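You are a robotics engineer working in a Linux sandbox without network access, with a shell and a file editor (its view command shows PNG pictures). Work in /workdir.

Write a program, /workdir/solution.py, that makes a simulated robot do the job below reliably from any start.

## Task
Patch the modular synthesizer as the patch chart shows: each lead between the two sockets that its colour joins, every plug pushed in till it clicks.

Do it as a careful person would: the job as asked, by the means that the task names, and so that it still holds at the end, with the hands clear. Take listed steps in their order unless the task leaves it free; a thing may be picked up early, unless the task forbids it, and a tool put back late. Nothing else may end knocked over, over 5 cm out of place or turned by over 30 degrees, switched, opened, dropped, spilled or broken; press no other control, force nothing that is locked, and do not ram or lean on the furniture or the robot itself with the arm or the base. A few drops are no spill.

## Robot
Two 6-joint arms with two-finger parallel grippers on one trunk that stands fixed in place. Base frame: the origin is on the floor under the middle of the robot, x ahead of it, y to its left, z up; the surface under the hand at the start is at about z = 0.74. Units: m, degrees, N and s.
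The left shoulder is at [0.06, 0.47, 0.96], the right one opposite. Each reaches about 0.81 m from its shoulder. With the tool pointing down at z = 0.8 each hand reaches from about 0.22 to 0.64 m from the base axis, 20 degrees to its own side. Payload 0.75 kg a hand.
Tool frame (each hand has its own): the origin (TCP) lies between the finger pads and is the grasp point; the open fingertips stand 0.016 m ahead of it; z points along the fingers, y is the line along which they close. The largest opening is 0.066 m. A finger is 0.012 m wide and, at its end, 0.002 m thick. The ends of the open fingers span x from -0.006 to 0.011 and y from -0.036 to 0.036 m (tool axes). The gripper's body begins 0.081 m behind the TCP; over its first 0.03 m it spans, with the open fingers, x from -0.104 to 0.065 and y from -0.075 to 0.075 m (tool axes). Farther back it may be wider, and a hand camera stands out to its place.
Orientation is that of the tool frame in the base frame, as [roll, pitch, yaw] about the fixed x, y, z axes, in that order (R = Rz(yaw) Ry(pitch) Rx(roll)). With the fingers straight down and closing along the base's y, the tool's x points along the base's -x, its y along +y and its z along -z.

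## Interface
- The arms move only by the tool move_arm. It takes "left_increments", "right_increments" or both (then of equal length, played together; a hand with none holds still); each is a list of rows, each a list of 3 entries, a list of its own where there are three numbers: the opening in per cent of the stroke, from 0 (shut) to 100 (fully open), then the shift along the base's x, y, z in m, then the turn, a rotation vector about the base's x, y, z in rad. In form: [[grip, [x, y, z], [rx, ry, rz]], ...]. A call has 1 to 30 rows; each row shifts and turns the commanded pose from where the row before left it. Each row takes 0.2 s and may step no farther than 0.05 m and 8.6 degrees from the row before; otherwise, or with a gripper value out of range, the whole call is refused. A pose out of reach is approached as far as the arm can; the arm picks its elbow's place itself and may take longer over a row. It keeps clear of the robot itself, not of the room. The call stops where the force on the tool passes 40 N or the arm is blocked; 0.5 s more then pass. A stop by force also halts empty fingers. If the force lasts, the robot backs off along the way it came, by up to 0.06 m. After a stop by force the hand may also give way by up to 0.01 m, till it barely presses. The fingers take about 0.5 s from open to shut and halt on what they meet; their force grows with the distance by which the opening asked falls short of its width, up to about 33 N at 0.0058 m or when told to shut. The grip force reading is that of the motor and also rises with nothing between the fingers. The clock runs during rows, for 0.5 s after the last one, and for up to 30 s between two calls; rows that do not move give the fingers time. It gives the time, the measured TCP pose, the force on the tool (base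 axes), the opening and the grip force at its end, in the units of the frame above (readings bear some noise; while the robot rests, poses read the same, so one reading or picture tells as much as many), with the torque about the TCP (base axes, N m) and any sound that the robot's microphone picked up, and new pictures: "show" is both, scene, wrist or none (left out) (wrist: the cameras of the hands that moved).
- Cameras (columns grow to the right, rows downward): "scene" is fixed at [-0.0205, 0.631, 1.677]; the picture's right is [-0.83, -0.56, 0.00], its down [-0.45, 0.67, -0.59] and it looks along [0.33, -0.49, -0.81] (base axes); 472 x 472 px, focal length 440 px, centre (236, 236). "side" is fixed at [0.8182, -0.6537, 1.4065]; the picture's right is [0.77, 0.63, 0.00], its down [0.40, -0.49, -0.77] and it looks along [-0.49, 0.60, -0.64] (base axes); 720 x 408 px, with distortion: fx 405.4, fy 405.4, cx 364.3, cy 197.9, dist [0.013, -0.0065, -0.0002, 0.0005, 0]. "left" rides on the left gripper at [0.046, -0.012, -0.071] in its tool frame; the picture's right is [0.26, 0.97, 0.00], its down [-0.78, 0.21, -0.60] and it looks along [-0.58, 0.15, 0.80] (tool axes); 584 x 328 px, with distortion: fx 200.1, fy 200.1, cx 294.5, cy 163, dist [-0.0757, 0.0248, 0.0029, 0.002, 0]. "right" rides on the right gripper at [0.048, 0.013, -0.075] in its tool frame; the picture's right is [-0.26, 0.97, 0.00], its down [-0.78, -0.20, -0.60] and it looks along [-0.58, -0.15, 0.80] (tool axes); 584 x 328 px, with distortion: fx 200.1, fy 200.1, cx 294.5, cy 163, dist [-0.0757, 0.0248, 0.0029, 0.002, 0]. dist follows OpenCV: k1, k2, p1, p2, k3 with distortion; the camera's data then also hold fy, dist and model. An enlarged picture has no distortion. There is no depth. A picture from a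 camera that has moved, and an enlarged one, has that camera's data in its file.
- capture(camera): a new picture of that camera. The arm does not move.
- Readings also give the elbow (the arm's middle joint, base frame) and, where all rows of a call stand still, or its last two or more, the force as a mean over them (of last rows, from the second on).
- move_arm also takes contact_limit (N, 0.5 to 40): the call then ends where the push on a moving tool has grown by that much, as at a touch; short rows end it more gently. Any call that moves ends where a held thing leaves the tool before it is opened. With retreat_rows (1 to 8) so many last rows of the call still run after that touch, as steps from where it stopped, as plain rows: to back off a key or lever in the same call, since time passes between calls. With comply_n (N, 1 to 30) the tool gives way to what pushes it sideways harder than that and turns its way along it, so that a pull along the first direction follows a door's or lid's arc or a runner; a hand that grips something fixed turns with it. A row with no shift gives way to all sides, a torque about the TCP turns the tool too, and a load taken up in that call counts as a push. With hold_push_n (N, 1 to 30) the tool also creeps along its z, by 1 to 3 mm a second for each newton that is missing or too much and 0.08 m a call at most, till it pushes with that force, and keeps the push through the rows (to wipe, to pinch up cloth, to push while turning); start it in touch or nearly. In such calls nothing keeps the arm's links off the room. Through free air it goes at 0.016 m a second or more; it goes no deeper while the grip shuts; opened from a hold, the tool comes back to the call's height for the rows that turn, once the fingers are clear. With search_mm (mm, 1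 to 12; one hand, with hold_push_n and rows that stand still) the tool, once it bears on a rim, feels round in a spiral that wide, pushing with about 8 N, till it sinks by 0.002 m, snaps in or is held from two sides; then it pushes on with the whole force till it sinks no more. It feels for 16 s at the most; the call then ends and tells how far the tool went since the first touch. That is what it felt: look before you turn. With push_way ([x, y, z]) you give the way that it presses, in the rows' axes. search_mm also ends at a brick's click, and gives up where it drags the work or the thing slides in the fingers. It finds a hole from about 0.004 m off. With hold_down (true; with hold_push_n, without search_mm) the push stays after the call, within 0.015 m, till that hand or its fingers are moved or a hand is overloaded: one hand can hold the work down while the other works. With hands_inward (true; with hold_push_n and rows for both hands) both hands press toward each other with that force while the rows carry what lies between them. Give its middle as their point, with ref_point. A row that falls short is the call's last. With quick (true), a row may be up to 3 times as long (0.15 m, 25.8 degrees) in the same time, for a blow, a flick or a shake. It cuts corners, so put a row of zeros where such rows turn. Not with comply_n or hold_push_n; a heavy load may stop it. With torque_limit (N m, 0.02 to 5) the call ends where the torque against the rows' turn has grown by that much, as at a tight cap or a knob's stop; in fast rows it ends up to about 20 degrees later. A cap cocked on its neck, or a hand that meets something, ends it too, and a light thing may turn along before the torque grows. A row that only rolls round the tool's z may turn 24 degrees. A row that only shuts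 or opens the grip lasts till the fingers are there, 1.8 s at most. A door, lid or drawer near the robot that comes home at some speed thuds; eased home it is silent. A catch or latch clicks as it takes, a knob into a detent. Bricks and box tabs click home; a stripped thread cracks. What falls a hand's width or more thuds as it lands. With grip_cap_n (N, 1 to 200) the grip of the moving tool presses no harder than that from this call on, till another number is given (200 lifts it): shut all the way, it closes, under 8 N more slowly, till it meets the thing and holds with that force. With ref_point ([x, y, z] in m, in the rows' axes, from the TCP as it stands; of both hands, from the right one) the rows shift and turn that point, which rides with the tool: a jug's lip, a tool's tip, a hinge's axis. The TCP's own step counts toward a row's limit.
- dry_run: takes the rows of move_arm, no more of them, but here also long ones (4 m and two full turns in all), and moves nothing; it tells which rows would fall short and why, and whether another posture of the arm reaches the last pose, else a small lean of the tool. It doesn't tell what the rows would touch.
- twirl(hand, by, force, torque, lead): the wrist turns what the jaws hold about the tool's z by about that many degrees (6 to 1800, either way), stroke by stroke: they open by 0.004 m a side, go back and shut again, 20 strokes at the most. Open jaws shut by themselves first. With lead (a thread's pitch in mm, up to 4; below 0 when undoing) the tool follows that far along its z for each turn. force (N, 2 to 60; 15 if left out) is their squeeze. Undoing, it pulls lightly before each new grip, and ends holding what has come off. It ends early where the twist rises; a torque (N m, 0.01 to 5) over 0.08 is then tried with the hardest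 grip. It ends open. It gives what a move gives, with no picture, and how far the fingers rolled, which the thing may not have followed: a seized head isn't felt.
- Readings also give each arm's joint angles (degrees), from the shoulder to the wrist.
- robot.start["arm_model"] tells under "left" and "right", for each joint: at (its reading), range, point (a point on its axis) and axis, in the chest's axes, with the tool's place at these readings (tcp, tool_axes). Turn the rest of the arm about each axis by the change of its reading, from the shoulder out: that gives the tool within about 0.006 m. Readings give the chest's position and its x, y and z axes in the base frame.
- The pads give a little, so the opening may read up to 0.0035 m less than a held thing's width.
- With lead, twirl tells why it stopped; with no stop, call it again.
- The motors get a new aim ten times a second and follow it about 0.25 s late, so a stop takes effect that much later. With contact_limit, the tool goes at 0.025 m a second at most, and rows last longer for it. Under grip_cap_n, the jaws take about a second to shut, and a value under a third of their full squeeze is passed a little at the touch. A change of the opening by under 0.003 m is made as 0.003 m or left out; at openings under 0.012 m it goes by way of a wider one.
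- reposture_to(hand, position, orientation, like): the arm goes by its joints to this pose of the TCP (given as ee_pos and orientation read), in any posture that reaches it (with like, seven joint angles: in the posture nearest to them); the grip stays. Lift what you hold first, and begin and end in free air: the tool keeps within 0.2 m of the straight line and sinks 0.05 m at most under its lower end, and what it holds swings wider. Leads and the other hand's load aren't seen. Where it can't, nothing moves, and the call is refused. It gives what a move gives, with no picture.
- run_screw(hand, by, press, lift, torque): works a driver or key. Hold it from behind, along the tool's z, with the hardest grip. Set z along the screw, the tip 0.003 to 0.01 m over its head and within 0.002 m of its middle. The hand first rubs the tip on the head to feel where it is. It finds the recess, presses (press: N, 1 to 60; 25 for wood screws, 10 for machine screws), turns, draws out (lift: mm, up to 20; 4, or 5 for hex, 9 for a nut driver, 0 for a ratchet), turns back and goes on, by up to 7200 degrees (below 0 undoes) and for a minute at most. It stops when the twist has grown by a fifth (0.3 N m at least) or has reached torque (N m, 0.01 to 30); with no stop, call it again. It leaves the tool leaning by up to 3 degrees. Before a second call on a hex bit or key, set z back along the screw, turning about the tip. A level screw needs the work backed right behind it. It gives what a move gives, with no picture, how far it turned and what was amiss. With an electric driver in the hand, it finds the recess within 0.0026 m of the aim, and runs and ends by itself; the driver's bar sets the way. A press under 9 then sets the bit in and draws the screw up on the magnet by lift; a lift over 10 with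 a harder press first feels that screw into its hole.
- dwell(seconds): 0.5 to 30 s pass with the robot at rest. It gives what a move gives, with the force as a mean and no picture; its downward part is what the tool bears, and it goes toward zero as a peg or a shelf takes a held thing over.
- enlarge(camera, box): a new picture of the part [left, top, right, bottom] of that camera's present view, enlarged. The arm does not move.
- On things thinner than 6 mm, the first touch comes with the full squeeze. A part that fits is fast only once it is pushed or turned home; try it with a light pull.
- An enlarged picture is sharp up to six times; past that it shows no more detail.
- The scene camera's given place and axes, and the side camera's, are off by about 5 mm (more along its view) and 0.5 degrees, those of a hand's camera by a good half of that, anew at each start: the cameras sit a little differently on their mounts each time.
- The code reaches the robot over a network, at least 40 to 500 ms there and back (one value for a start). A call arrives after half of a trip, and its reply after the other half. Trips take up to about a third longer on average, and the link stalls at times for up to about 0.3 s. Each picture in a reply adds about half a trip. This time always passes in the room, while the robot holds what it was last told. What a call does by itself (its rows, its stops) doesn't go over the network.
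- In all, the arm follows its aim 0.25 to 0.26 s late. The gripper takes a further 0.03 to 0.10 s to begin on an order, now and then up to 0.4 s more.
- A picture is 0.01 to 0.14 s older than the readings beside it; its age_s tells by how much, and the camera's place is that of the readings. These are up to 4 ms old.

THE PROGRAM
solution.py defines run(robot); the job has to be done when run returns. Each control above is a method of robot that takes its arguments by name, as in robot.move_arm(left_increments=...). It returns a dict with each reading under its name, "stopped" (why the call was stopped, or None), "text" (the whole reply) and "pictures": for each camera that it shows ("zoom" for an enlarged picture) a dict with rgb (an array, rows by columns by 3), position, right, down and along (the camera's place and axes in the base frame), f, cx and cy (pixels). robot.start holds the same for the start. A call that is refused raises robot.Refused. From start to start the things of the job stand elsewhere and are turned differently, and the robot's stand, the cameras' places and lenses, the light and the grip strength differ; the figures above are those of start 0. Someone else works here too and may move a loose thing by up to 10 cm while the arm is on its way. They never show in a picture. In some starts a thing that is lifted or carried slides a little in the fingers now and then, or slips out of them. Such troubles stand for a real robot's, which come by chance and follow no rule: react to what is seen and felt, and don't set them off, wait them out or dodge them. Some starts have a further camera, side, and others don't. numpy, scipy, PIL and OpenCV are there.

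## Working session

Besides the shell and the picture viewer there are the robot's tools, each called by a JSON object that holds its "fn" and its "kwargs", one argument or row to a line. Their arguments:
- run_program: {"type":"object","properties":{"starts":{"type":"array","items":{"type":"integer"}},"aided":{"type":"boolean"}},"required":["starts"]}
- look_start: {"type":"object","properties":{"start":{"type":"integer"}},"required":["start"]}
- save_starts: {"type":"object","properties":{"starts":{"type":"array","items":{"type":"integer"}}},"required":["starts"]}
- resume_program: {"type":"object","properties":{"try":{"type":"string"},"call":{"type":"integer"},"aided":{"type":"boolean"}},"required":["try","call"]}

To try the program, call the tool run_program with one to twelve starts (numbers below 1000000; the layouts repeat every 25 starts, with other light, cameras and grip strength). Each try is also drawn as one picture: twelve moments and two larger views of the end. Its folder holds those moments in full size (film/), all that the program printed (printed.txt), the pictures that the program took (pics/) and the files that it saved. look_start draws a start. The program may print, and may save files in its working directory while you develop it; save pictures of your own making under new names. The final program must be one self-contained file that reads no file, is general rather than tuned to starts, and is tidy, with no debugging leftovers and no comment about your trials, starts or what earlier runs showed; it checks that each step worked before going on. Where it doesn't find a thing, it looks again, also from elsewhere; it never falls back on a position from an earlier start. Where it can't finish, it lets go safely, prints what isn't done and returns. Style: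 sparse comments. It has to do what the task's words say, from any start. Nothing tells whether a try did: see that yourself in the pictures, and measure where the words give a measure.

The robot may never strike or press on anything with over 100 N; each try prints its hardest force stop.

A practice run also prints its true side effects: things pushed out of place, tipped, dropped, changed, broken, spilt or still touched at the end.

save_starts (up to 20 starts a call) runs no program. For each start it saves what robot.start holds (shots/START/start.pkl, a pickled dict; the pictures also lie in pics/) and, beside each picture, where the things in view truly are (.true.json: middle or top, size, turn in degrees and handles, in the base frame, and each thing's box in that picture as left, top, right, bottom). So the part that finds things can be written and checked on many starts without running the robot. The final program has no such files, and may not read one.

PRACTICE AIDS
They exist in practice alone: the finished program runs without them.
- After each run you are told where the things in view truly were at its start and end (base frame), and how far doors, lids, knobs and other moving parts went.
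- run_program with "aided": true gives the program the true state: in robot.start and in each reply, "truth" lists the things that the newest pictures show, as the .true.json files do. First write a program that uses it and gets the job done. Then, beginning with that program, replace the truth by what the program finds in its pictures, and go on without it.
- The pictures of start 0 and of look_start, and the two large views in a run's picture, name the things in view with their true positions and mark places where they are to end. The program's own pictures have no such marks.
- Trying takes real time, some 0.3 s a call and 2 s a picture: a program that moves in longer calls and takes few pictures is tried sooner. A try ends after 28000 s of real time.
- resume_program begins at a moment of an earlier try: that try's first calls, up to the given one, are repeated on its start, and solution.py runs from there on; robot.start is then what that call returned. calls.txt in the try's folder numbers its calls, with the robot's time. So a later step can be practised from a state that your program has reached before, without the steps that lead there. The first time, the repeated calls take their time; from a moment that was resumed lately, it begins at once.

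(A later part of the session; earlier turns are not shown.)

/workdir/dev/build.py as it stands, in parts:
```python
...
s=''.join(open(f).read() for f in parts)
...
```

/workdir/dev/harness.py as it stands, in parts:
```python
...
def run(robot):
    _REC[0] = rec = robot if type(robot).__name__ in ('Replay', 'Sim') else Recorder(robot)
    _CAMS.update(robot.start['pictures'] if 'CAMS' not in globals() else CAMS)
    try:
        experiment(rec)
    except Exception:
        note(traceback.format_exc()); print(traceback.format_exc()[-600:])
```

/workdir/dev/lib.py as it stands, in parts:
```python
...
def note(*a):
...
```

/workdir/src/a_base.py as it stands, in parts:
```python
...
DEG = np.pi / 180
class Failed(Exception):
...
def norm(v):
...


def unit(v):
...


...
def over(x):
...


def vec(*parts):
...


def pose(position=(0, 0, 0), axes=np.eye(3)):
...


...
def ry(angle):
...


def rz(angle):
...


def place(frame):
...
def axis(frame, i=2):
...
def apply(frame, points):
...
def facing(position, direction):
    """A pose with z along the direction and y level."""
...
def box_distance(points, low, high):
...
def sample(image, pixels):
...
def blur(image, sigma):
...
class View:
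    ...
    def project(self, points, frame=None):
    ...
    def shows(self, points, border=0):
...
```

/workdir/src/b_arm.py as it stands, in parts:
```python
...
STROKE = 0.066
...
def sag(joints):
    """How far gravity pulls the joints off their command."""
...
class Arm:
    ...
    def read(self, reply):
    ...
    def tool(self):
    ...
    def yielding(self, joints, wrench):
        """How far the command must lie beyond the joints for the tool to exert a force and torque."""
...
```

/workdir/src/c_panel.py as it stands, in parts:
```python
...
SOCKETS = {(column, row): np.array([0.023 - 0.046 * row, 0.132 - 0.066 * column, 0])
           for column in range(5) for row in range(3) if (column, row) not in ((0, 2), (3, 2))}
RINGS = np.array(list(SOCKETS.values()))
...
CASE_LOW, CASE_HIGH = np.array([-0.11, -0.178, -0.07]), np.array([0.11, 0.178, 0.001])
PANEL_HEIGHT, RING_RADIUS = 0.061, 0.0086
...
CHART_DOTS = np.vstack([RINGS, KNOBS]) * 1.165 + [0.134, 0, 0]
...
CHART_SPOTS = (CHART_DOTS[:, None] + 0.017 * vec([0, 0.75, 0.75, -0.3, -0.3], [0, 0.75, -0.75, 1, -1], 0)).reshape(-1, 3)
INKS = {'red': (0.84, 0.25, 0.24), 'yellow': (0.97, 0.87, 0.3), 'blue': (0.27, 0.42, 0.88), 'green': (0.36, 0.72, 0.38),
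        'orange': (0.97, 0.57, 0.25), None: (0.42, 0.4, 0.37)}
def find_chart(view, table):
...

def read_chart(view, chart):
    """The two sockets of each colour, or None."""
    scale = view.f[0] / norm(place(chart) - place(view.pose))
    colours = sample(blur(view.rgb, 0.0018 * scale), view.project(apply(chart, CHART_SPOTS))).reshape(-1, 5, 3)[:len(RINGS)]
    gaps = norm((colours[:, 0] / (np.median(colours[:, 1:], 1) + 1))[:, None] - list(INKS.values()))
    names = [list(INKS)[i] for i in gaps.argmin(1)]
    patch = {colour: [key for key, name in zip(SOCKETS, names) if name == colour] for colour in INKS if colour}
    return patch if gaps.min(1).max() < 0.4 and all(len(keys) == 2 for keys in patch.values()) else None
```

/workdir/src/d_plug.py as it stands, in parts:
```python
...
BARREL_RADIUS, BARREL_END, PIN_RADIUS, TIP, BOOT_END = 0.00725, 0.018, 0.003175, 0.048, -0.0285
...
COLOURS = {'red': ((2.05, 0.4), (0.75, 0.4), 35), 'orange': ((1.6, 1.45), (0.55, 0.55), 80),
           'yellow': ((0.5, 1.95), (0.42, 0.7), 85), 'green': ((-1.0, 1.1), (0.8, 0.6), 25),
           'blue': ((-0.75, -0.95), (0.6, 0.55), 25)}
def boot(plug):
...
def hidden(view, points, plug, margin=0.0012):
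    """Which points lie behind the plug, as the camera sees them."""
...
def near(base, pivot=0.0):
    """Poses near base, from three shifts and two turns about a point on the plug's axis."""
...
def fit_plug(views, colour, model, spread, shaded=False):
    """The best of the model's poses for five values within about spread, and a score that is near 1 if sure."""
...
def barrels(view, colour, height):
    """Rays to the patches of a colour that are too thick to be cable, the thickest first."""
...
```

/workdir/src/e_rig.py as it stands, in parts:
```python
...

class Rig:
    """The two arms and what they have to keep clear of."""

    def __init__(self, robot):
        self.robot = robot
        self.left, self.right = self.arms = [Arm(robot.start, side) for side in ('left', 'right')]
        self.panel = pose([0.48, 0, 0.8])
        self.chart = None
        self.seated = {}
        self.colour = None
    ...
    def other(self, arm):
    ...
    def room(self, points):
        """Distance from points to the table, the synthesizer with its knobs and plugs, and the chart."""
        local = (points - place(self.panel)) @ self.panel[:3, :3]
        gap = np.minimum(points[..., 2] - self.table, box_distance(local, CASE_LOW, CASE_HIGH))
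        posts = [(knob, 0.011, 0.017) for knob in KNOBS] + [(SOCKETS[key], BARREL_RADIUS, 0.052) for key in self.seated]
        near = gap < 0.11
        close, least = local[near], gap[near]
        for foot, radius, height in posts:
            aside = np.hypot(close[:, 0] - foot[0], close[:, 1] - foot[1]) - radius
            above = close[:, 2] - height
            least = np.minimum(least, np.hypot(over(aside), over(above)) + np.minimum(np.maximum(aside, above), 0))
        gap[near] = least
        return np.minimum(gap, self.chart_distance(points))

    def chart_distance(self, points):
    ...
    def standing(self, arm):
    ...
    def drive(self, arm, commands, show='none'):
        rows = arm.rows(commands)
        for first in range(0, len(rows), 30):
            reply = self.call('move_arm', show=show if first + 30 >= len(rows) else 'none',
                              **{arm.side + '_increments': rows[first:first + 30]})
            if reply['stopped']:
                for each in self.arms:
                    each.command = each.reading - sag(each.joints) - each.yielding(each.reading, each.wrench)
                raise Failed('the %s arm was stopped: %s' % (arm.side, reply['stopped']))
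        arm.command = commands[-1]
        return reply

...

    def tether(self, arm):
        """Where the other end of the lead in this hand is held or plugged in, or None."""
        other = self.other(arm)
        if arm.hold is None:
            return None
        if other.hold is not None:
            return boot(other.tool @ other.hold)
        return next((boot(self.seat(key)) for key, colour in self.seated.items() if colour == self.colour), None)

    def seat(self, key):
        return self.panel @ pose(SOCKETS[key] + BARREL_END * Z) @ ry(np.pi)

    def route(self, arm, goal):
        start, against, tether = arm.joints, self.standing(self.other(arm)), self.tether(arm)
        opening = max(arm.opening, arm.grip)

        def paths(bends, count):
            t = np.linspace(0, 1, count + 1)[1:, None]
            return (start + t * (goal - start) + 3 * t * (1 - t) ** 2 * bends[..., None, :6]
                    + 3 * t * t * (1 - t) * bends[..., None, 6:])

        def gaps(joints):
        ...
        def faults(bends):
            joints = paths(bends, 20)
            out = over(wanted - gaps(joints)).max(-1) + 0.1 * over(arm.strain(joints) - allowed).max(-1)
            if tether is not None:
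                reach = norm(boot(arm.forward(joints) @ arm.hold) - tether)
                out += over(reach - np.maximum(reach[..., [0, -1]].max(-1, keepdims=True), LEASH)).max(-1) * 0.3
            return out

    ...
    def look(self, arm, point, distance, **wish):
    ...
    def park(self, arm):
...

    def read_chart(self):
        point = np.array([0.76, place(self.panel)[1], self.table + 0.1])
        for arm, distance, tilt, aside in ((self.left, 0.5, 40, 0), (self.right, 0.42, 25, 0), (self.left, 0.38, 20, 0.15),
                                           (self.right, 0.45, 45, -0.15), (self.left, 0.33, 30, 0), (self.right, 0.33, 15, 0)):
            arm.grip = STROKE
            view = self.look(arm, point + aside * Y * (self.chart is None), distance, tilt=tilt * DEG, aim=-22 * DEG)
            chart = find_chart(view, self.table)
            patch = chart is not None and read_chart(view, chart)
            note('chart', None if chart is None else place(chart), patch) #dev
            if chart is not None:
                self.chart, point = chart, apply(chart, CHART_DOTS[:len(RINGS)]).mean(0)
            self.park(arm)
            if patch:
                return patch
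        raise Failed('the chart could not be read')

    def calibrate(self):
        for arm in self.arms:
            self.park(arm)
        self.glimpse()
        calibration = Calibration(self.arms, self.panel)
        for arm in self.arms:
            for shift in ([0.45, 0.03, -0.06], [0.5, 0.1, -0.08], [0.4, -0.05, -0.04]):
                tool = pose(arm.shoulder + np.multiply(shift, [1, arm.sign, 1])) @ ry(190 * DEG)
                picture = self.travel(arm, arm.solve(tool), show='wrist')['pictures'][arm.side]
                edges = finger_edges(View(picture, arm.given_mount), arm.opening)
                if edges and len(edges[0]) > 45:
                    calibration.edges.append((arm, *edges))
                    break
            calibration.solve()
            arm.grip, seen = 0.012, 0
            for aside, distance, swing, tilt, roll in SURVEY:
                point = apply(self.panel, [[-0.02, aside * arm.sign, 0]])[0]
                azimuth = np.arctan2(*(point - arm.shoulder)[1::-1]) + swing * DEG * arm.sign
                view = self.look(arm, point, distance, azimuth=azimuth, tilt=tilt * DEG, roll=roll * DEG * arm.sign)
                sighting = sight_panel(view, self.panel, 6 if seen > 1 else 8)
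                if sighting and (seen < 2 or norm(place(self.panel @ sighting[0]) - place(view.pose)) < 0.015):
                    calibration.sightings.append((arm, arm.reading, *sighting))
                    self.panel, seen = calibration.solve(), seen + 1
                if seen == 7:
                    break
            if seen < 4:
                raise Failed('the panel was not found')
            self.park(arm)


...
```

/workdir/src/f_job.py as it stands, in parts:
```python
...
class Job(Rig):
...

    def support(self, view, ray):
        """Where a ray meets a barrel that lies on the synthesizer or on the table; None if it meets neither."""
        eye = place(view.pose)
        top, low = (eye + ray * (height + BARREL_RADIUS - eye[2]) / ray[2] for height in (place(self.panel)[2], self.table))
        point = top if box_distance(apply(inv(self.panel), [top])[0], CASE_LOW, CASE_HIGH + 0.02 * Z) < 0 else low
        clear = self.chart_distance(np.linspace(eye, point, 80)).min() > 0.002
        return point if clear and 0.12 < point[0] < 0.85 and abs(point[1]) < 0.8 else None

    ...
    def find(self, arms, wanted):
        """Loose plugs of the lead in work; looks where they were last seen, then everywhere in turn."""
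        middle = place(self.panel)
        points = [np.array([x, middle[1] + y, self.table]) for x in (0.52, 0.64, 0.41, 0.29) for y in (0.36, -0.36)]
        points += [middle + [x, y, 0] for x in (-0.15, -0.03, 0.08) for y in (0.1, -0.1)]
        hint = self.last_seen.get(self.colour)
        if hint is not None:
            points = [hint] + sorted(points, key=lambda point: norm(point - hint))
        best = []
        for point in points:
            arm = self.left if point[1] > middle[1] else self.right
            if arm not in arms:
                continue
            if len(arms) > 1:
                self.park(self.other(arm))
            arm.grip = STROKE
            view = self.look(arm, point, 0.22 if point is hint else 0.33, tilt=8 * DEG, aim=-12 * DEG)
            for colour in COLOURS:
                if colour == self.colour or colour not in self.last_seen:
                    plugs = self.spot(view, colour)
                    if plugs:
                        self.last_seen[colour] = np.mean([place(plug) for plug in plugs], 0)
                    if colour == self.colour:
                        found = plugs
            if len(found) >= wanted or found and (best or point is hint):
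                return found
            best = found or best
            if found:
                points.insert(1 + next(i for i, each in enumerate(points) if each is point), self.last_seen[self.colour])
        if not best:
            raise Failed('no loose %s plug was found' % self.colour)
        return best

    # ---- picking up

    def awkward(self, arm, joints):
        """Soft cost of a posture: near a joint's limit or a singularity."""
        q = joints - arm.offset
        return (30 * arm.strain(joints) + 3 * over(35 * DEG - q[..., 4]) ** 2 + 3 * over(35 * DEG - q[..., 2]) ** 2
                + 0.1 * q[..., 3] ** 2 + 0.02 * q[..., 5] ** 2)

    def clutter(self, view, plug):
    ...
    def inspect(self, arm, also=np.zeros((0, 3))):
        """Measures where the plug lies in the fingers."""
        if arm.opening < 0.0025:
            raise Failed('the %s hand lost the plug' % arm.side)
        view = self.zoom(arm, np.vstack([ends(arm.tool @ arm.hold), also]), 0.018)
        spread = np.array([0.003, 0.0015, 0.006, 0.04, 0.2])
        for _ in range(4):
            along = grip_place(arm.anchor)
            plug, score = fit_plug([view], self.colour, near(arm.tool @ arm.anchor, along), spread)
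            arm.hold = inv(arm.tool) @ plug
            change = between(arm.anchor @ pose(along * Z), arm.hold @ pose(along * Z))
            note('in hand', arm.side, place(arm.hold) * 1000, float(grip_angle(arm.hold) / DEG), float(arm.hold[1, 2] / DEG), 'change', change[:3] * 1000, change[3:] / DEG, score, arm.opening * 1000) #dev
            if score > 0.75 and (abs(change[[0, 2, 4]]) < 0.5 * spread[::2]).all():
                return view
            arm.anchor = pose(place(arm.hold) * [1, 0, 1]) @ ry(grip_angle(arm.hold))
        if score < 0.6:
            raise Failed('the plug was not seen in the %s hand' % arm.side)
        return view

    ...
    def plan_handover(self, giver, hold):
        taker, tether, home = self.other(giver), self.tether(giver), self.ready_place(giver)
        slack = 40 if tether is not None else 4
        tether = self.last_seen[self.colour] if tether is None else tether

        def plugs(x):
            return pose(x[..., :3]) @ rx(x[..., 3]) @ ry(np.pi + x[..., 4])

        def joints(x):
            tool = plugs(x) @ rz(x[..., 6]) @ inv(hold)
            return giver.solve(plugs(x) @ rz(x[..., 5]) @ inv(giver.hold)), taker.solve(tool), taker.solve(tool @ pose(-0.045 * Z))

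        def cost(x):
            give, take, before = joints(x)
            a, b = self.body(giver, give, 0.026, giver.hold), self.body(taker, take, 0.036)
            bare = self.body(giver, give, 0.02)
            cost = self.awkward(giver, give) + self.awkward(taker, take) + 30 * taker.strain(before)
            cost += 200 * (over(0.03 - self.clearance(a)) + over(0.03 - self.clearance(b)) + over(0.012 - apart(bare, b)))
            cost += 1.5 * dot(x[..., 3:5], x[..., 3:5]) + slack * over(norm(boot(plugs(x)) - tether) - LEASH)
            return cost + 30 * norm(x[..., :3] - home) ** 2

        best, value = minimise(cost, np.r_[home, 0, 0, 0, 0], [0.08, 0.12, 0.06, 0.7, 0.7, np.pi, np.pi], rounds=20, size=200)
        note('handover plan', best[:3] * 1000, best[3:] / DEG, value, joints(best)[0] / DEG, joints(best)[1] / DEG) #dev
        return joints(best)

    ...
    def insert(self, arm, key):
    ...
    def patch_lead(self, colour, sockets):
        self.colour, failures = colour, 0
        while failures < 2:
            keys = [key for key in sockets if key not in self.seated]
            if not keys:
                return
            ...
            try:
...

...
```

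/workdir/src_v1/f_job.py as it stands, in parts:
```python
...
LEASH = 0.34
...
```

```bash
cd /workdir; cat > dev/edit.py <<'E'
def sub(path,old,new,count=1):
    p='/workdir/src/'+path; s=open(p).read()
    assert s.count(old)>=1,('missing',old[:60]); assert count==0 or s.count(old)==count,('ambiguous',old[:60],s.count(old))
    open(p,'w').write(s.replace(old,new))
def cut(path,first,nxt,new):
    p='/workdir/src/'+path; s=open(p).read(); assert s.count(first)==1,('first',first,s.count(first))
    a=s.index(first); b=s.index(nxt,a+1) if nxt else len(s); open(p,'w').write(s[:a]+new+s[b:])
E
python3 - <<'E'
import sys; sys.path.insert(0,'dev')
from edit import *
cut('c_panel.py','def read_chart',None,'''def read_chart(view, chart):
    """The colour of each socket that shows one clearly."""
    scale = view.f[0] / norm(place(chart) - place(view.pose))
    colours = sample(blur(view.rgb, 0.0018 * scale), view.project(apply(chart, CHART_SPOTS))).reshape(-1, 5, 3)[:len(RINGS)]
    paper = np.median(colours[:, 1:], 1)
    gaps = norm((colours[:, 0] / (paper + 1))[:, None] - list(INKS.values()))
    names = [list(INKS)[i] for i in gaps.argmin(1)]
    return {key: name for key, name, gap, white in zip(SOCKETS, names, gaps.min(1), paper.min(1))
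            if name and gap < 0.3 and white > 80}
''')
cut('e_rig.py','    def read_chart','    def calibrate','''    def read_chart(self):
        point, marks = np.array([0.76, place(self.panel)[1], self.table + 0.1]), {}
        for arm, distance, tilt, aside in ((self.left, 0.5, 45, 0), (self.right, 0.42, 35, 0), (self.left, 0.38, 25, 0.15),
                                           (self.right, 0.45, 45, -0.15), (self.left, 0.33, 30, 0), (self.right, 0.33, 15, 0)):
            arm.grip = 0.012
            view = self.look(arm, point + aside * Y * (self.chart is None), distance, tilt=tilt * DEG, aim=-14 * DEG)
            chart = find_chart(view, self.table)
            if chart is not None:
                self.chart, point = chart, apply(chart, CHART_DOTS[:len(RINGS)]).mean(0)
                marks.update(read_chart(view, chart))
            self.park(arm)
            patch = {colour: [key for key in marks if marks[key] == colour] for colour in COLOURS}
            note('chart', None if chart is None else place(chart), patch) #dev
            if all(len(keys) == 2 for keys in patch.values()):
                return patch
            marks = {key: colour for key, colour in marks.items() if len(patch[colour]) <= 2}
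        raise Failed('the chart could not be read')

''')
sub('e_rig.py','''"""Distance from points to the table, the synthesizer with its knobs and plugs, and the chart."""''','''"""Distance from points to the table, the synthesizer with its knobs and plugs, the chart and the robot's stand."""''')
sub('e_rig.py','''        return np.minimum(gap, self.chart_distance(points))
''','''        stand = np.hypot(over(points[..., 0] - STAND_FRONT), over(points[..., 2] - STAND_TOP))
        return np.minimum.reduce([gap, stand, self.chart_distance(points)])
''')
sub('e_rig.py','''class Rig:
''','''STAND_FRONT, STAND_TOP = 0.19, 0.835


class Rig:
''')
sub('e_rig.py','''            if reply['stopped']:
                for each in self.arms:
                    each.command = each.reading - sag(each.joints) - each.yielding(each.reading, each.wrench)
                raise Failed('the %s arm was stopped: %s' % (arm.side, reply['stopped']))
''','''            if reply['stopped'] or 'out of reach' in reply['text']:
                arm.command = arm.reading - sag(arm.joints) - arm.yielding(arm.reading, arm.wrench)
                raise Failed('the %s arm was stopped: %s' % (arm.side, reply['stopped'] or 'out of reach'))
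''')
cut('f_job.py','    def support','    # ---- picking up','''    def on_panel(self, points):
        return box_distance((points - place(self.panel)) @ self.panel[:3, :3] * [1, 1, 0], CASE_LOW, CASE_HIGH) < 0

    def support(self, view, ray):
        """Where a ray meets a barrel that lies on the synthesizer or on the table; None if it meets neither."""
        eye = place(view.pose)
        top, low = (eye + ray * (height + BARREL_RADIUS - eye[2]) / ray[2] for height in (place(self.panel)[2], self.table))
        point = top if self.on_panel(top) else low
        clear = self.chart_distance(np.linspace(eye, point, 80)).min() > 0.002
        return point if clear and 0.12 < point[0] < 0.85 and abs(point[1]) < 0.8 else None

    def spot(self, view, colour):
        known = [self.seat(key) for key in self.seated if self.seated[key] == colour]
        known += [arm.tool @ arm.hold for arm in self.arms if arm.hold is not None and colour == self.colour]
        found = []
        for ray in barrels(view, colour, self.table + BARREL_RADIUS)[:8]:
            point = self.support(view, ray)
            if point is None or any(hidden(view, point, plug, 0.004) for plug in known + found):
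                continue
            plug, score = fit_plug([view], colour, near(facing(point, X)), [0.002, 0.015, 0.015, 3.3, 0.2])
            if score < 0.7:
                sight = facing(point - 0.02 * ray, ray)
                plug, score = fit_plug([view], colour, lambda x: pose(apply(sight, x[..., None, :3])[..., 0, :]) @ rz(x[..., 3])
                                       @ ry(2 + x[..., 4]), [0.012, 0.012, 0.04, 3.3, 1.2])
                score -= 0.1
            note('   spot', colour, place(plug) * 1000, axis(plug), score) #dev
            if score > 0.7 and len(found) < 2 and view.shows(place(plug) + np.outer([-0.028, 0.028], axis(plug))).all():
                found.append(plug)
        return found

    def covered(self, arm, view, points):
        """Which places the hand's camera sees well: near enough, clear of the fingers and with nothing in the way."""
        sight = points - place(view.pose)
        local = sight @ arm.tool[:3, :3]
        free = self.room(points - np.array([0.02, 0.04, 0.07, 0.12])[:, None, None, None] * unit(sight)).min(0) > 0
        return (free & (norm(sight) < 0.45) & (local[..., 0] > -0.4 * local[..., 2])
                & view.shows(points, 0.03 * view.f[0] / norm(sight)[..., None]))

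    def find(self, arms, wanted, views=16):
        """Loose plugs of the lead in work; looks at the likeliest place not yet seen till they are found."""
        points = vec(*np.mgrid[0.22:0.8:0.02, -0.72:0.73:0.02], self.table + BARREL_RADIUS)
        points[self.on_panel(points), 2] += PANEL_HEIGHT
        aside = points[..., 1] - place(self.panel)[1]
        hint, tether = self.last_seen.get(self.colour), self.other_end()
        if hint is None:
            odds = np.exp(-((points[..., 0] - 0.53) / 0.15) ** 2 - ((abs(aside) - 0.34) / 0.2) ** 2) + 0.01
        else:
            odds = np.exp(-norm((points - hint)[..., :2]) / 0.07) + 0.001
        odds *= (self.chart_distance(points) > 0.005) * (1 if tether is None else norm(points - tether) < LEASH + 0.15)
        odds *= np.max([arm.sign * aside > -0.15 for arm in arms], 0)
        best = []
        for turn in range(views):
            point = points.reshape(-1, 3)[blur(odds, 2.5).argmax()]
            if turn == 0 and hint is not None:
                point = hint
            arm = max(arms, key=lambda arm: arm.sign * (point - place(self.panel))[1])
            if len(arms) > 1:
                self.park(self.other(arm))
            arm.grip = STROKE
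            odds *= np.where(norm((points - point)[..., :2]) < 0.05, 0.3, 1)
            try:
                view = self.look(arm, point, 0.25 if point is hint else 0.35, tilt=(8, 20, 0)[turn % 3] * DEG, aim=-15 * DEG)
            except Failed:
                continue
            odds *= np.where(self.covered(arm, view, points), 0.02, 1)
            for colour in COLOURS:
                if colour == self.colour or colour not in self.last_seen:
                    plugs = self.spot(view, colour)
                    if plugs:
                        self.last_seen[colour] = np.mean([place(plug) for plug in plugs], 0)
                    if colour == self.colour:
                        found = plugs
            if len(found) >= wanted or found and (best or point is hint):
                return found
            if found:
                return self.find(arms, wanted, views - turn - 1) if turn + 1 < views else found
        raise Failed('no loose %s plug was found' % self.colour)

''')
sub('f_job.py',"        best = []\n        for turn in range(views):","        for turn in range(views):")
sub('f_job.py',"if len(found) >= wanted or found and (best or point is hint):","if len(found) >= wanted or found and (point is hint or turn + 1 == views):")
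sub('f_job.py',"return self.find(arms, wanted, views - turn - 1) if turn + 1 < views else found","return self.find(arms, wanted, views - turn - 1)")
cut('e_rig.py','    def tether','    def seat','''    def other_end(self, arm=None):
        """Where the lead in work is plugged in or held, other than by this arm; None if nowhere."""
        plugs = [each.tool @ each.hold for each in self.arms if each is not arm and each.hold is not None]
        plugs += [self.seat(key) for key, colour in self.seated.items() if colour == self.colour]
        return boot(plugs[0]) if plugs else None

''')
sub('e_rig.py',"self.standing(self.other(arm)), self.tether(arm)","self.standing(self.other(arm)), self.other_end(arm)")
sub('e_rig.py',"            if tether is not None:\n","            if tether is not None and arm.hold is not None:\n")
sub('f_job.py',"self.tether(giver)","self.other_end(giver)")
sub('f_job.py',"self.tether(arm)","self.other_end(arm)")
sub('f_job.py',"near(arm.tool @ arm.anchor, along), spread)","near(arm.tool @ arm.anchor, along), spread, shaded=True)")
sub('f_job.py',"while failures < 2:","while failures < 3:")
E
python3 dev/build.py dev/x11.py; cat dev/x11.py
```

```text
1483 lines
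def experiment(robot):
    J=Job(robot); J.work()
```

{"fn": "run_program", "kwargs": {
  "starts": [11,4,0,13]
}}

```text
start 11: the program ran to its end; ended at 438 s after 233 calls; force stops 0; side effects: ms orange lead a is still touched; ms orange lead is still touched; picture: runs/015_start11/film.png
truly, at the start (base frame, m): red synthesizer lead middle [0.395, -0.345, 0.743]; red synthesizer plug middle [0.508, -0.253, 0.747], turned 118.0 degrees; red synthesizer plug middle [0.534, -0.288, 0.747], turned 123.0 degrees; yellow synthesizer lead middle [0.268, 0.423, 0.743]; yellow synthesizer plug middle [0.401, 0.358, 0.747], turned 55.0 degrees; yellow synthesizer plug middle [0.376, 0.321, 0.747], turned 55.0 degrees; blue synthesizer lead middle [0.359, -0.357, 0.745]; blue synthesizer plug middle [0.505, -0.388, 0.748], turned 70.0 degrees; blue synthesizer plug middle [0.484, -0.437, 0.747], turned 68.0 degrees; green synthesizer lead middle [0.419, 0.493, 0.743]; green synthesizer plug middle [0.558, 0.44, 0.747], turned 61.0 degrees; green synthesizer plug middle [0.537, 0.402, 0.747], turned 61.0 degrees; orange synthesizer lead middle [0.34, 0.28, 0.743]; orange synthesizer plug middle [0.488, 0.29, 0.747], turned 85.0 degrees; orange synthesizer plug middle [0.485, 0.246, 0.747], turned 85.0 degrees; modular synthesizer middle [0.449, 0.014, 0.771], turned -85.0 degrees
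truly, at the end (base frame, m): red synthesizer lead middle [0.395, -0.345, 0.743]; red synthesizer plug middle [0.508, -0.253, 0.747], turned 118.0 degrees; red synthesizer plug middle [0.534, -0.288, 0.747], turned 123.0 degrees; yellow synthesizer lead middle [0.268, 0.423, 0.743]; yellow synthesizer plug middle [0.401, 0.358, 0.747], turned 55.0 degrees; yellow synthesizer plug middle [0.376, 0.321, 0.747], turned 55.0 degrees; blue synthesizer lead middle [0.359, -0.357, 0.745]; blue synthesizer plug middle [0.505, -0.388, 0.748], turned 70.0 degrees; blue synthesizer plug middle [0.484, -0.437, 0.747], turned 68.0 degrees; green synthesizer lead middle [0.419, 0.493, 0.743]; green synthesizer plug middle [0.558, 0.44, 0.747], turned 61.0 degrees; green synthesizer plug middle [0.537, 0.402, 0.747], turned 61.0 degrees; orange synthesizer lead middle [0.467, -0.067, 0.82]; orange synthesizer plug middle [0.438, -0.119, 0.811], turned -136.0 degrees; orange synthesizer plug middle [0.431, -0.054, 0.808], turned 119.0 degrees; modular amplifier knob middle [0.524, -0.111, 0.807], turned to -0.0 degrees (shut -135.0, open 135.0)
truly, parts that move: modular keys knob turns from -135 (shut) to 135 (open) degrees: -0 at the start, -0 to -0 on the way, -0 at the end; modular oscillator knob turns from -135 (shut) to 135 (open) degrees: -0 at the start, -0 to -0 on the way, -0 at the end; modular envelope knob turns from -135 (shut) to 135 (open) degrees: -0 at the start, -0 to -0 on the way, -0 at the end; modular amplifier knob turns from -135 (shut) to 135 (open) degrees: -0 at the start, -0 to -0 on the way, -0 at the end
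Traceback (most recent call last):
  File "solution.py", line 1477, in run
    experiment(rec)
    ~~~~~~~~~~^^^^^
  File "solution.py", line 1482, in experiment
    J=Job(robot); J.work()
                  ~~~~~~^^
  File "solution.py", line 1388, in work
    self.patch_lead(colour, self.patch[colour])
    ~~~~~~~~~~~~~~~^^^^^^^^^^^^^^^^^^^^^^^^^^^^
  File "solution.py", line 1380, in patch_lead
    raise Failed('the %s lead could not be patched' % colour)
<run_path>.Failed: the orange lead could not be patched

start 4: the program ran to its end; ended at 149 s after 54 calls; force stops 0; side effects: ms orange lead a is still touched; ms orange lead is still touched; picture: runs/015_start4/film.png
truly, at the start (base frame, m): red synthesizer lead middle [0.423, -0.407, 0.743]; red synthesizer plug middle [0.563, -0.357, 0.747], turned 101.0 degrees; red synthesizer plug middle [0.571, -0.401, 0.747], turned 101.0 degrees; yellow synthesizer lead middle [0.438, 0.31, 0.743]; yellow synthesizer plug middle [0.584, 0.279, 0.747], turned 68.0 degrees; yellow synthesizer plug middle [0.567, 0.239, 0.747], turned 71.0 degrees; blue synthesizer lead middle [0.457, -0.542, 0.743]; blue synthesizer plug middle [0.591, -0.478, 0.747], turned 107.0 degrees; blue synthesizer plug middle [0.604, -0.52, 0.747], turned 107.0 degrees; green synthesizer lead middle [0.374, 0.301, 0.744]; green synthesizer plug middle [0.502, 0.373, 0.748], turned 106.0 degrees; green synthesizer plug middle [0.52, 0.334, 0.747], turned 108.0 degrees; orange synthesizer lead middle [0.494, 0.094, 0.743]; orange synthesizer plug middle [0.639, 0.079, 0.747], turned 82.0 degrees; orange synthesizer plug middle [0.633, 0.035, 0.747], turned 82.0 degrees; modular amplifier knob middle [0.495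, -0.227, 0.807], turned to -0.0 degrees (shut -135.0, open 135.0)
truly, at the end (base frame, m): red synthesizer lead middle [0.423, -0.407, 0.743]; red synthesizer plug middle [0.563, -0.357, 0.747], turned 101.0 degrees; red synthesizer plug middle [0.571, -0.401, 0.747], turned 101.0 degrees; yellow synthesizer lead middle [0.438, 0.31, 0.743]; yellow synthesizer plug middle [0.584, 0.279, 0.747], turned 68.0 degrees; yellow synthesizer plug middle [0.567, 0.239, 0.747], turned 71.0 degrees; blue synthesizer lead middle [0.457, -0.542, 0.743]; blue synthesizer plug middle [0.591, -0.478, 0.747], turned 107.0 degrees; blue synthesizer plug middle [0.604, -0.52, 0.747], turned 107.0 degrees; green synthesizer lead middle [0.374, 0.301, 0.744]; green synthesizer plug middle [0.502, 0.373, 0.748], turned 106.0 degrees; green synthesizer plug middle [0.52, 0.334, 0.747], turned 108.0 degrees; orange synthesizer lead middle [0.418, 0.06, 0.806]; orange synthesizer plug middle [0.323, 0.006, 0.888], turned 128.0 degrees; orange synthesizer plug middle [0.622, 0.018, 0.748], turned -115.0 degrees; modular keys knob middle [0.5, 0.037, 0.807], turned to -0.0 degrees (shut -135.0, open 135.0)
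truly, parts that move: modular amplifier knob turns from -135 (shut) to 135 (open) degrees: -0 at the start, -0 to -0 on the way, -0 at the end; modular keys knob turns from -135 (shut) to 135 (open) degrees: -0 at the start, -0 to -0 on the way, -0 at the end; modular oscillator knob turns from -135 (shut) to 135 (open) degrees: -0 at the start, -0 to -0 on the way, -0 at the end; modular envelope knob turns from -135 (shut) to 135 (open) degrees: -0 at the start, -0 to -0 on the way, -0 at the end
Traceback (most recent call last):
  File "solution.py", line 1477, in run
    experiment(rec)
    ~~~~~~~~~~^^^^^
  File "solution.py", line 1482, in experiment
    J=Job(robot); J.work()
                  ~~~~~~^^
  File "solution.py", line 1388, in work
    self.patch_lead(colour, self.patch[colour])
    ~~~~~~~~~~~~~~~^^^^^^^^^^^^^^^^^^^^^^^^^^^^
  File "solution.py", line 1380, in patch_lead
    raise Failed('the %s lead could not be patched' % colour)
<run_path>.Failed: the orange lead could not be patched

start 0: the program ran to its end; ended at 159 s after 63 calls; force stops 0; side effects: ms orange lead a is still touched; ms orange lead is still touched; ms orange lead b does not stay where it was left; picture: runs/015_start0/film.png
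truly, at the start (base frame, m): red synthesizer lead middle [0.341, -0.21, 0.743]; red synthesizer plug middle [0.489, -0.205, 0.747], turned 83.0 degrees; red synthesizer plug middle [0.484, -0.249, 0.747], turned 83.0 degrees; yellow synthesizer lead middle [0.291, 0.439, 0.743]; yellow synthesizer plug middle [0.44, 0.432, 0.747], turned 79.0 degrees; yellow synthesizer plug middle [0.431, 0.389, 0.747], turned 79.0 degrees; blue synthesizer lead middle [0.431, -0.393, 0.743]; blue synthesizer plug middle [0.549, -0.302, 0.747], turned 119.0 degrees; blue synthesizer plug middle [0.57, -0.341, 0.747], turned 119.0 degrees; green synthesizer lead middle [0.381, 0.549, 0.743]; green synthesizer plug middle [0.529, 0.534, 0.747], turned 76.0 degrees; green synthesizer plug middle [0.518, 0.491, 0.747], turned 76.0 degrees; orange synthesizer lead middle [0.414, 0.32, 0.743]; orange synthesizer plug middle [0.561, 0.301, 0.747], turned 74.0 degrees; orange synthesizer plug middle [0.549, 0.259, 0.747], turned 74.0 degrees; modular amplifier knob middle [0.481, -0.109, 0.807], turned to -0.0 degrees (shut -135.0, open 135.0)
truly, at the end (base frame, m): red synthesizer lead middle [0.341, -0.21, 0.743]; red synthesizer plug middle [0.489, -0.205, 0.747], turned 83.0 degrees; red synthesizer plug middle [0.484, -0.249, 0.747], turned 83.0 degrees; yellow synthesizer lead middle [0.291, 0.439, 0.743]; yellow synthesizer plug middle [0.44, 0.432, 0.747], turned 79.0 degrees; yellow synthesizer plug middle [0.431, 0.389, 0.747], turned 79.0 degrees; blue synthesizer lead middle [0.431, -0.393, 0.743]; blue synthesizer plug middle [0.549, -0.302, 0.747], turned 119.0 degrees; blue synthesizer plug middle [0.57, -0.341, 0.747], turned 119.0 degrees; green synthesizer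 lead middle [0.381, 0.549, 0.743]; green synthesizer plug middle [0.529, 0.534, 0.747], turned 76.0 degrees; green synthesizer plug middle [0.518, 0.491, 0.747], turned 76.0 degrees; orange synthesizer lead middle [0.343, 0.027, 0.826]; orange synthesizer plug middle [0.312, 0.133, 0.879], turned 121.0 degrees; orange synthesizer plug middle [0.383, -0.04, 0.861], turned 124.0 degrees; modular envelope knob middle [0.487, -0.044, 0.807], turned to -0.0 degrees (shut -135.0, open 135.0)
truly, parts that move: modular amplifier knob turns from -135 (shut) to 135 (open) degrees: -0 at the start, -0 to -0 on the way, -0 at the end; modular keys knob turns from -135 (shut) to 135 (open) degrees: -0 at the start, -0 to -0 on the way, -0 at the end; modular oscillator knob turns from -135 (shut) to 135 (open) degrees: -0 at the start, -0 to -0 on the way, -0 at the end; modular envelope knob turns from -135 (shut) to 135 (open) degrees: -0 at the start, -0 to -0 on the way, -0 at the end
Traceback (most recent call last):
  File "solution.py", line 1477, in run
    experiment(rec)
    ~~~~~~~~~~^^^^^
  File "solution.py", line 1482, in experiment
    J=Job(robot); J.work()
                  ~~~~~~^^
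  File "solution.py", line 1388, in work
    self.patch_lead(colour, self.patch[colour])
    ~~~~~~~~~~~~~~~^^^^^^^^^^^^^^^^^^^^^^^^^^^^
  File "solution.py", line 1380, in patch_lead
    raise Failed('the %s lead could not be patched' % colour)
<run_path>.Failed: the orange lead could not be patched

start 13: the program ran to its end; ended at 451 s after 173 calls; force stops 0; side effects: ms green lead b is still touched; ms green lead a is still touched; ms green lead is still touched; picture: runs/015_start13/film.png
truly, at the start (base frame, m): red synthesizer lead middle [0.407, -0.203, 0.743]; red synthesizer plug middle [0.547, -0.154, 0.747], turned 101.0 degrees; red synthesizer plug middle [0.555, -0.198, 0.747], turned 101.0 degrees; yellow synthesizer lead middle [0.488, 0.452, 0.743]; yellow synthesizer plug middle [0.635, 0.425, 0.747], turned 70.0 degrees; yellow synthesizer plug middle [0.619, 0.383, 0.747], turned 72.0 degrees; blue synthesizer lead middle [0.3, -0.335, 0.743]; blue synthesizer plug middle [0.429, -0.262, 0.747], turned 111.0 degrees; blue synthesizer plug middle [0.445, -0.303, 0.747], turned 111.0 degrees; green synthesizer lead middle [0.396, 0.494, 0.744]; green synthesizer plug middle [0.513, 0.582, 0.747], turned 120.0 degrees; green synthesizer plug middle [0.54, 0.537, 0.747], turned 107.0 degrees; orange synthesizer lead middle [0.28, 0.294, 0.743]; orange synthesizer plug middle [0.391, 0.393, 0.747], turned 123.0 degrees; orange synthesizer plug middle [0.415, 0.356, 0.747], turned 123.0 degrees; modular keys knob middle [0.554, 0.233, 0.807], turned to -0.0 degrees (shut -135.0, open 135.0)
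truly, at the end (base frame, m): red synthesizer lead middle [0.407, -0.203, 0.743]; red synthesizer plug middle [0.547, -0.154, 0.747], turned 101.0 degrees; red synthesizer plug middle [0.555, -0.198, 0.747], turned 101.0 degrees; yellow synthesizer lead middle [0.482, 0.435, 0.743]; yellow synthesizer plug middle [0.633, 0.426, 0.748], turned 79.0 degrees; yellow synthesizer plug middle [0.619, 0.384, 0.747], turned 72.0 degrees; blue synthesizer lead middle [0.3, -0.335, 0.743]; blue synthesizer plug middle [0.429, -0.262, 0.747], turned 111.0 degrees; blue synthesizer plug middle [0.445, -0.303, 0.747], turned 111.0 degrees; green synthesizer lead middle [0.328, 0.197, 0.882]; green synthesizer plug middle [0.356, 0.28, 0.91], turned -168.0 degrees; green synthesizer plug middle [0.41, 0.111, 0.855], turned 140.0 degrees; orange synthesizer lead middle [0.378, -0.005, 0.813]; orange synthesizer plug middle [0.445, -0.023, 0.808], turned -160.0 degrees; orange synthesizer plug middle [0.451, 0.043, 0.808], turned 114.0 degrees; modular synthesizer middle [0.48, 0.107, 0.771], turned -95.0 degrees
truly, parts that move: modular keys knob turns from -135 (shut) to 135 (open) degrees: -0 at the start, -0 to -0 on the way, -0 at the end; modular oscillator knob turns from -135 (shut) to 135 (open) degrees: -0 at the start, -0 to -0 on the way, -0 at the end; modular amplifier knob turns from -135 (shut) to 135 (open) degrees: -0 at the start, -0 to -0 on the way, -0 at the end; modular envelope knob turns from -135 (shut) to 135 (open) degrees: -0 at the start, -0 to -0 on the way, -0 at the end
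Traceback (most recent call last):
  File "solution.py", line 1477, in run
    experiment(rec)
    ~~~~~~~~~~^^^^^
  File "solution.py", line 1482, in experiment
    J=Job(robot); J.work()
                  ~~~~~~^^
  File "solution.py", line 1388, in work
    self.patch_lead(colour, self.patch[colour])
    ~~~~~~~~~~~~~~~^^^^^^^^^^^^^^^^^^^^^^^^^^^^
  File "solution.py", line 1380, in patch_lead
    raise Failed('the %s lead could not be patched' % colour)
<run_path>.Failed: the green lead could not be patched
```

```bash
cd /workdir; sed -i "s/; print(traceback.format_exc()\[-600:\])/; print(traceback.format_exc().split('\\\\n')[-2])/" dev/harness.py; tail -3 dev/harness.py; cat > dev/n.sh <<'E'
#!/bin/bash
# n.sh RUN [from] [to] [extra filter]
grep -v "   miss\|checkpoint\|insert plan\|   spot" /workdir/runs/$1/notes.txt | awk -v a=${2:-0} -v b=${3:-99999} '{n=substr($1,2)+0; if (n>=a && n<=b) print}' | grep -v "${4:-zzzz}" | sed 's/  */ /g; s/\[ /[/g' | cut -c1-${W:-190}
E
chmod +x dev/n.sh; dev/n.sh 015_start11 25 150
```

```text
        experiment(rec)
    except Exception:
        note(traceback.format_exc()); print(traceback.format_exc().split('\n')[-2])
[25 90s] chart [0.7 0.02 0.74] {'red': [(0, 0), (1, 0)], 'orange': [(3, 1), (4, 1)], 'yellow': [(0, 1), (3, 0)], 'green': [(2, 2), (4, 0)], 'blue': [(1, 2), (2, 0)]}
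[28 96s] pick plan [-0.03 -85.09] [9.93 32.76] 0.02 0.19 0 [-26.68 56.34 69.31 1.69 51.02 -23.08]
[28 96s] pick plan [-0.02 -85.19] [9.86 33.39] 0.02 0.19 0 [-21.88 53.94 74.23 1.59 48. -18.42]
[30 103s] close [479.91 247.19 744.85] 738.25 [1. -0.09 0. ] 1.13
[30 103s] pick plan [-0.03 -81.73] [10.47 34.24] 0.02 0.20 0 [-27.62 53.9 74.6 4.63 43.81 -25.78]
[33 107s] at pick [-0.53 -0.59 0.68] [-6.1 2.7 2.5]
[34 108s] gripped 4.70 [38.08 0.47 5.08]
[36 110s] in hand left [38.21 0.38 6.23] -82.31 -0.25 change [1. 0.23 0.03] [0.25 -0.26 -0. ] 1.15 4.70
[36 110s] handover plan [323.89 112.08 937.4 ] [7.71 -3.88 -50.75 -65.84] 0.28 [-26.42 47.85 85.93 -69.15 88.3 -46.83] [65.74 50.24 47.44 -0.53 50. 0.3 ]
[38 116s] in hand left [38.54 0.39 5.12] -81.64 -0.16 change [0.36 0.3 -0.45] [0.16 0.41 0. ] 1.09 4.70
[40 121s] taker sees [-0.12 -1.85 -1. ] [-0.32 0.73 -0. ] 1.11
[43 126s] at handover [0.9 1.65 0.56] [-0.7 1.1 -2.3] [-0.5 0.8 0.4]
[44 127s] gripped 13.30 [4.36 -1.64 7.13]
[47 130s] in hand right [6.24 -0.2 5.85] 23.58 0.42 change [2.23 -0.2 -0.44] [-0.42 0.29 -0. ] 1.11 13.30
[47 130s] in hand right [6.78 -0.02 4.84] 23.01 0.24 change [0.89 -0.02 -0.7 ] [-0.24 -0.57 0. ] 1.11 13.30
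[48 135s] pick plan [-0.01 -88.03] [10.13 33.99] 0.02 0.22 0 [-25.69 48.57 85.24 1.19 45.67 -59.34]
[50 140s] close [432.53 258.16 745.14] 738.25 [0.84 0.54 0. ] 0.98
[50 140s] pick plan [0.01 -86.71] [9.83 33.58] 0.02 0.21 0 [-26.81 47.85 86.72 4.37 43.75 -62.74]
[53 144s] at pick [1.25 0.56 1.52] [0.1 0. 3.1]
[54 145s] gripped 5.10 [35.94 -0.67 6.57]
[56 147s] in hand left [36.58 -0.01 6.62] -86.73 0.23 change [0.25 0.12 -0.63] [-0.23 0.28 -0. ] 1.03 4.70
[56 147s] stand by [325.93 200.04 921.15] [6.51 -10.03 -25.66] 0.20
[60 155s] in hand right [6.23 -0.22 6.1 ] 23.43 0.45 change [-0.11 -0.22 0.23] [-0.45 -0.15 0. ] 1.11 13.70
[60 155s] ring [-0.41 -0.33 0. ] 1.0 tip [2.24 1.36 16.11]
[62 157s] in hand right [6.03 -0.22 6.02] 23.95 0.57 change [-0.26 -0.21 0.08] [-0.57 0.37 -0. ] 1.10 13.70
[62 157s] ring [-0.8 -0.19 0. ] 0.8 tip [1.14 -0.92 5.94]
[63 159s] down [1. -0.49 28.36] [0.8 1.3 2.9]
[64 162s] press 2 [-0.9 -0.62 21.55] [-0.8 -0.3 2.6] 0
[65 165s] press 6 [-0.2 0.03 16.83] [-0.2 -1.3 6.6] 0
[66 168s] press 10 [-0.01 0.28 10.31] [4. 3. 11.3] 0
[67 171s] press 14 [-0.01 0.44 5. ] [0.6 0.9 15.4] 0
[68 174s] press 17 [-0. 0.39 -1.03] [3.8 4.9 16.3] 0
[69 177s] # None ['heard: snap']
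[69 177s] press 19 [0.21 0.65 -2.85] [-0.1 0. 26.5] 1
[73 181s] handover plan [320.61 90.66 961.36] [6.81 -7.97 -32.54 -66.84] 0.28 [-31.48 56.75 64. -63.89 104.74 -53.87] [66.49 45.62 50.49 -5.24 53.4 1.24]
[75 185s] in hand left [36.6 0.2 6.17] -87.38 -0.27 change [-0.57 0.05 -0.67] [0.27 -0.36 -0. ] 1.07 4.70
[77 189s] taker sees [-0.28 -2.89 -2.78] [0.44 1.53 0.01] 1.10
[79 192s] at handover [0.28 -0.55 -0.5 ] [-4.8 -10.2 -1.9] [-4.5 2.4 1.3]
[80 193s] gripped 13.70 [4.86 0.56 8.23]
[83 196s] in hand right [5.95 -0.13 7.74] 20.65 0.55 change [1.2 -0.13 -0.07] [-0.55 -0.49 0. ] 0.91 13.70
[87 205s] in hand right [5.96 0.51 5.24] 20.80 0.63 change [2.11 0.5 -2.39] [-0.63 -0.33 0. ] 0.97 13.70
[87 205s] in hand right [7.64 1.62 0.35] 19.49 0.09 change [3.27 1.62 -3.98] [-0.09 -1.31 0. ] 0.99 13.70
[87 205s] in hand right [8.71 1.9 -1.7 ] 18.23 0.00 change [1.56 1.9 -1.58] [-0. -1.26 0. ] 0.99 13.70
[87 205s] in hand right [8.83 1.97 -2.89] 12.76 -0.99 change [-0.25 1.84 -1.13] [1. -5.46 -0.05] 0.94 13.70
[87 205s] ring [-0.48 -0.58 0. ] 0.88480294 tip [-1.23 2.79 22.35]
[89 208s] in hand right [9.32 2.06 -4.11] 17.88 -0.85 change [1.28 1.94 -2.1 ] [0.85 -0.35 -0. ] 0.96 13.70
[89 208s] ring [-0.76 -0.77 0. ] 0.78333336 tip [-4.07 -1.72 5.84]
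[90 210s] down [-1.62 0.19 30.96] [-1.7 -0.4 7.8]
[91 213s] press 2 [-1.6 0.56 30.73] [-4.4 -5.6 13.5] 1
[93 215s] in hand right [9.78 2.08 -4.38] 18.45 -1.59 change [1.89 1.87 -2.22] [1.59 0.23 0. ] 0.97 13.30
[93 215s] in hand right [10.37 2.25 -5.6 ] 17.97 -1.79 change [0.86 1.95 -0.98] [1.79 -0.49 -0.01] 0.96 13.30
[93 215s] ring [-1.01 -0.49 0. ] 0.78333336 tip [-2.5 -1.16 1.97]
[95 217s] in hand right [9.26 2.01 -4.77] 22.44 -1.19 change [0.31 1.81 -0.56] [1.19 3.99 0.04] 0.89 13.30
[95 217s] ring [-0.63 -0.56 0. ] 0.78333336 tip [-5.47 -2.55 8.04]
[97 219s] in hand right [9.77 1.73 -2.21] 19.49 -2.49 change [-0.52 1.3 2.05] [2.5 1.04 0.02] 0.99 13.30
[97 219s] ring [-0.98 -0.51 0. ] 0.8333333 tip [3.79 2.54 5.32]
[98 221s] down [0.91 0.63 29.86] [-5.2 -4.3 1.8]
[99 224s] press 2 [1.11 0.63 29.76] [-1.7 -1.8 10.2] 1
[101 226s] in hand right [9.33 1.5 -1.45] 23.76 -1.77 change [-0.45 1.2 2.59] [1.78 5.3 0.08] 0.96 13.30
[101 226s] ring [-0.93 -0.38 0. ] 0.8 tip [-1.15 -0.98 -0.67]
[103 228s] in hand right [9.1 1.65 -2.65] 23.37 -1.58 change [-0.35 1.38 1.39] [1.58 4.91 0.07] 0.94 13.30
[103 228s] ring [-0.95 -0.64 0. ] 0.8 tip [-3.67 -1.61 7.13]
[105 229s] in hand right [9.77 1.51 -2.05] 20.07 -2.42 change [-0.48 1.1 2.2 ] [2.42 1.61 0.03] 0.95 13.30
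[105 229s] ring [-1.01 -0.66 0. ] 0.85 tip [5.19 0.99 5.72]
[106 231s] down [3.73 1.51 35.78] [-4.9 -5.4 5.1]
[107 234s] press 2 [1.08 0.13 31.3 ] [1.5 1.6 2.1] 1
[108 237s] press 2 [0.58 0.02 28.99] [-4.2 -5.3 5.9] 1
[109 240s] press 2 [0.78 0.12 28.79] [-3.7 -4.7 10.3] 1
[111 242s] in hand right [9.69 1.42 -1.48] 22.11 -1.77 change [-0.38 1.12 2.7 ] [1.78 3.66 0.06] 0.95 13.30
[111 242s] ring [-0.94 -0.66 0. ] 0.8 tip [-0.69 -0.71 -1.52]
[113 244s] in hand right [9.51 1.7 -3.23] 22.48 -1.83 change [0.06 1.38 0.98] [1.84 4.02 0.06] 0.94 13.30
[113 244s] ring [-0.81 -0.93 0. ] 0.78333336 tip [-3.38 -1.63 7.8 ]
[115 246s] in hand right [10.45 1.71 -2.73] 17.35 -2.39 change [-0.08 1.3 1.77] [2.39 -1.1 -0.02] 0.97 13.30
[115 246s] ring [-0.74 -0.65 0. ] 0.8333333 tip [3.62 1.62 5.85]
[116 248s] down [1.06 0.21 29.85] [-8. -7. 3.6]
[117 251s] press 2 [1.06 0.49 29.83] [-3.9 -5.5 9.7] 1
[119 252s] in hand right [9.72 1.74 -3.36] 21.98 -1.55 change [0.22 1.48 0.92] [1.55 3.53 0.05] 0.95 13.30
[119 252s] ring [-0.7 -0.82 0. ] 0.8 tip [-2.02 -1.24 1.08]
[121 254s] in hand right [11.16 1.71 -1.89] 12.94 -2.69 change [-0.42 1.25 2.75] [2.71 -5.51 -0.13] 0.98 13.30
[121 254s] ring [-0.67 -0.6 0. ] 0.81666666 tip [1.97 0.79 5.45]
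[123 256s] in hand right [10.02 1.7 -3.36] 20.27 -1.58 change [0.21 1.43 1.04] [1.58 1.82 0.03] 0.95 13.30
[123 256s] ring [-0.88 -0.79 0. ] 0.78333336 tip [-5.46 -1.2 8.24]
[124 258s] down [0.1 0.72 30.13] [2.4 2.4 3.2]
[125 261s] press 2 [0.12 0.91 30.03] [-6.6 -6.6 9.7] 1
[127 263s] in hand right [9.75 1.7 -3.41] 23.04 -1.88 change [0.44 1.38 0.88] [1.88 4.59 0.08] 0.96 13.30
[127 263s] ring [-0.74 -0.39 0. ] 0.8 tip [-1.63 -1.2 0.31]
[128 265s] TROUBLE the pin did not find its socket
[132 268s] in hand right [10.11 1.68 -2.02] 19.21 -1.68 change [-0.3 1.39 2.34] [1.68 0.76 0.01] 0.97 13.30
[132 268s] ring [-0.82 -0.5 0. ] 1.0 tip [4.64 6.01 15.14]
[134 270s] in hand right [9.11 1.45 -2.39] 26.30 -1.00 change [0.07 1.28 1.58] [1. 7.85 0.07] 0.96 13.30
[134 270s] in hand right [8.98 1.4 -1.87] 26.39 -0.73 change [-0.34 1.31 0.41] [0.73 0.1 0. ] 0.97 13.30
[134 270s] ring [-0.99 -0.88 0. ] 0.8 tip [-3.34 -4.21 5.05]
[135 273s] down [0.48 2.33 30.11] [4.8 3.8 0. ]
[136 276s] press 2 [0.27 1.92 28.41] [1. 1. 7.8] 1
[137 279s] press 2 [0.37 2.02 28.31] [-3.2 -2.5 11.6] 1
[139 280s] in hand right [8.51 1.29 -0.3 ] 30.35 -1.84 change [-0.97 1.07 1.59] [1.84 4.04 0.07] 0.97 13.30
[139 280s] ring [-1. -0.71 0. ] 0.81666666 tip [0.03 -0.39 -2.74]
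[141 282s] in hand right [8.9 1.37 -0.61] 26.31 -2.14 change [-0.98 1.11 1.51] [2.14 0.01 0. ] 0.97 13.30
[141 282s] ring [-0.97 -0.79 0. ] 0.81666666 tip [0.6 0.59 7.2 ]
[143 284s] in hand right [8.84 1.37 -0.58] 28.89 -1.87 change [-0.73 1.14 1.5 ] [1.87 2.59 0.04] 0.97 13.30
[143 284s] ring [-0.82 -0.83 0. ] 0.8 tip [-1.48 -0.13 7.62]
[144 286s] down [2.51 3.32 31.34] [-0.1 0.2 6.6]
[145 289s] press 2 [0.86 1.25 27.17] [0.5 0.5 4.5] 1
[146 292s] press 2 [1.08 1.43 26.95] [0.1 -1.2 9.8] 1
[148 294s] in hand right [10.28 1.38 0.67] 28.73 -1.88 change [-0.01 1.16 3.26] [1.88 2.43 0.04] 1.01 13.70
[148 294s] in hand right [10.18 1.34 1.06] 28.81 -1.79 change [-0.27 1.24 0.29] [1.79 0.08 0. ] 1.01 13.70
[148 294s] ring [-1.06 -0.58 0. ] 0.81286013 tip [1.23 1.16 -5.07]
[150 296s] in hand right [9.51 1.42 0.36] 33.29 -1.31 change [-0.26 1.35 -0.65] [1.32 4.56 0.05] 0.97 13.70
[150 296s] ring [-1.06 -0.73 0. ] 0.8 tip [-3.38 -2.45 6.78]
```

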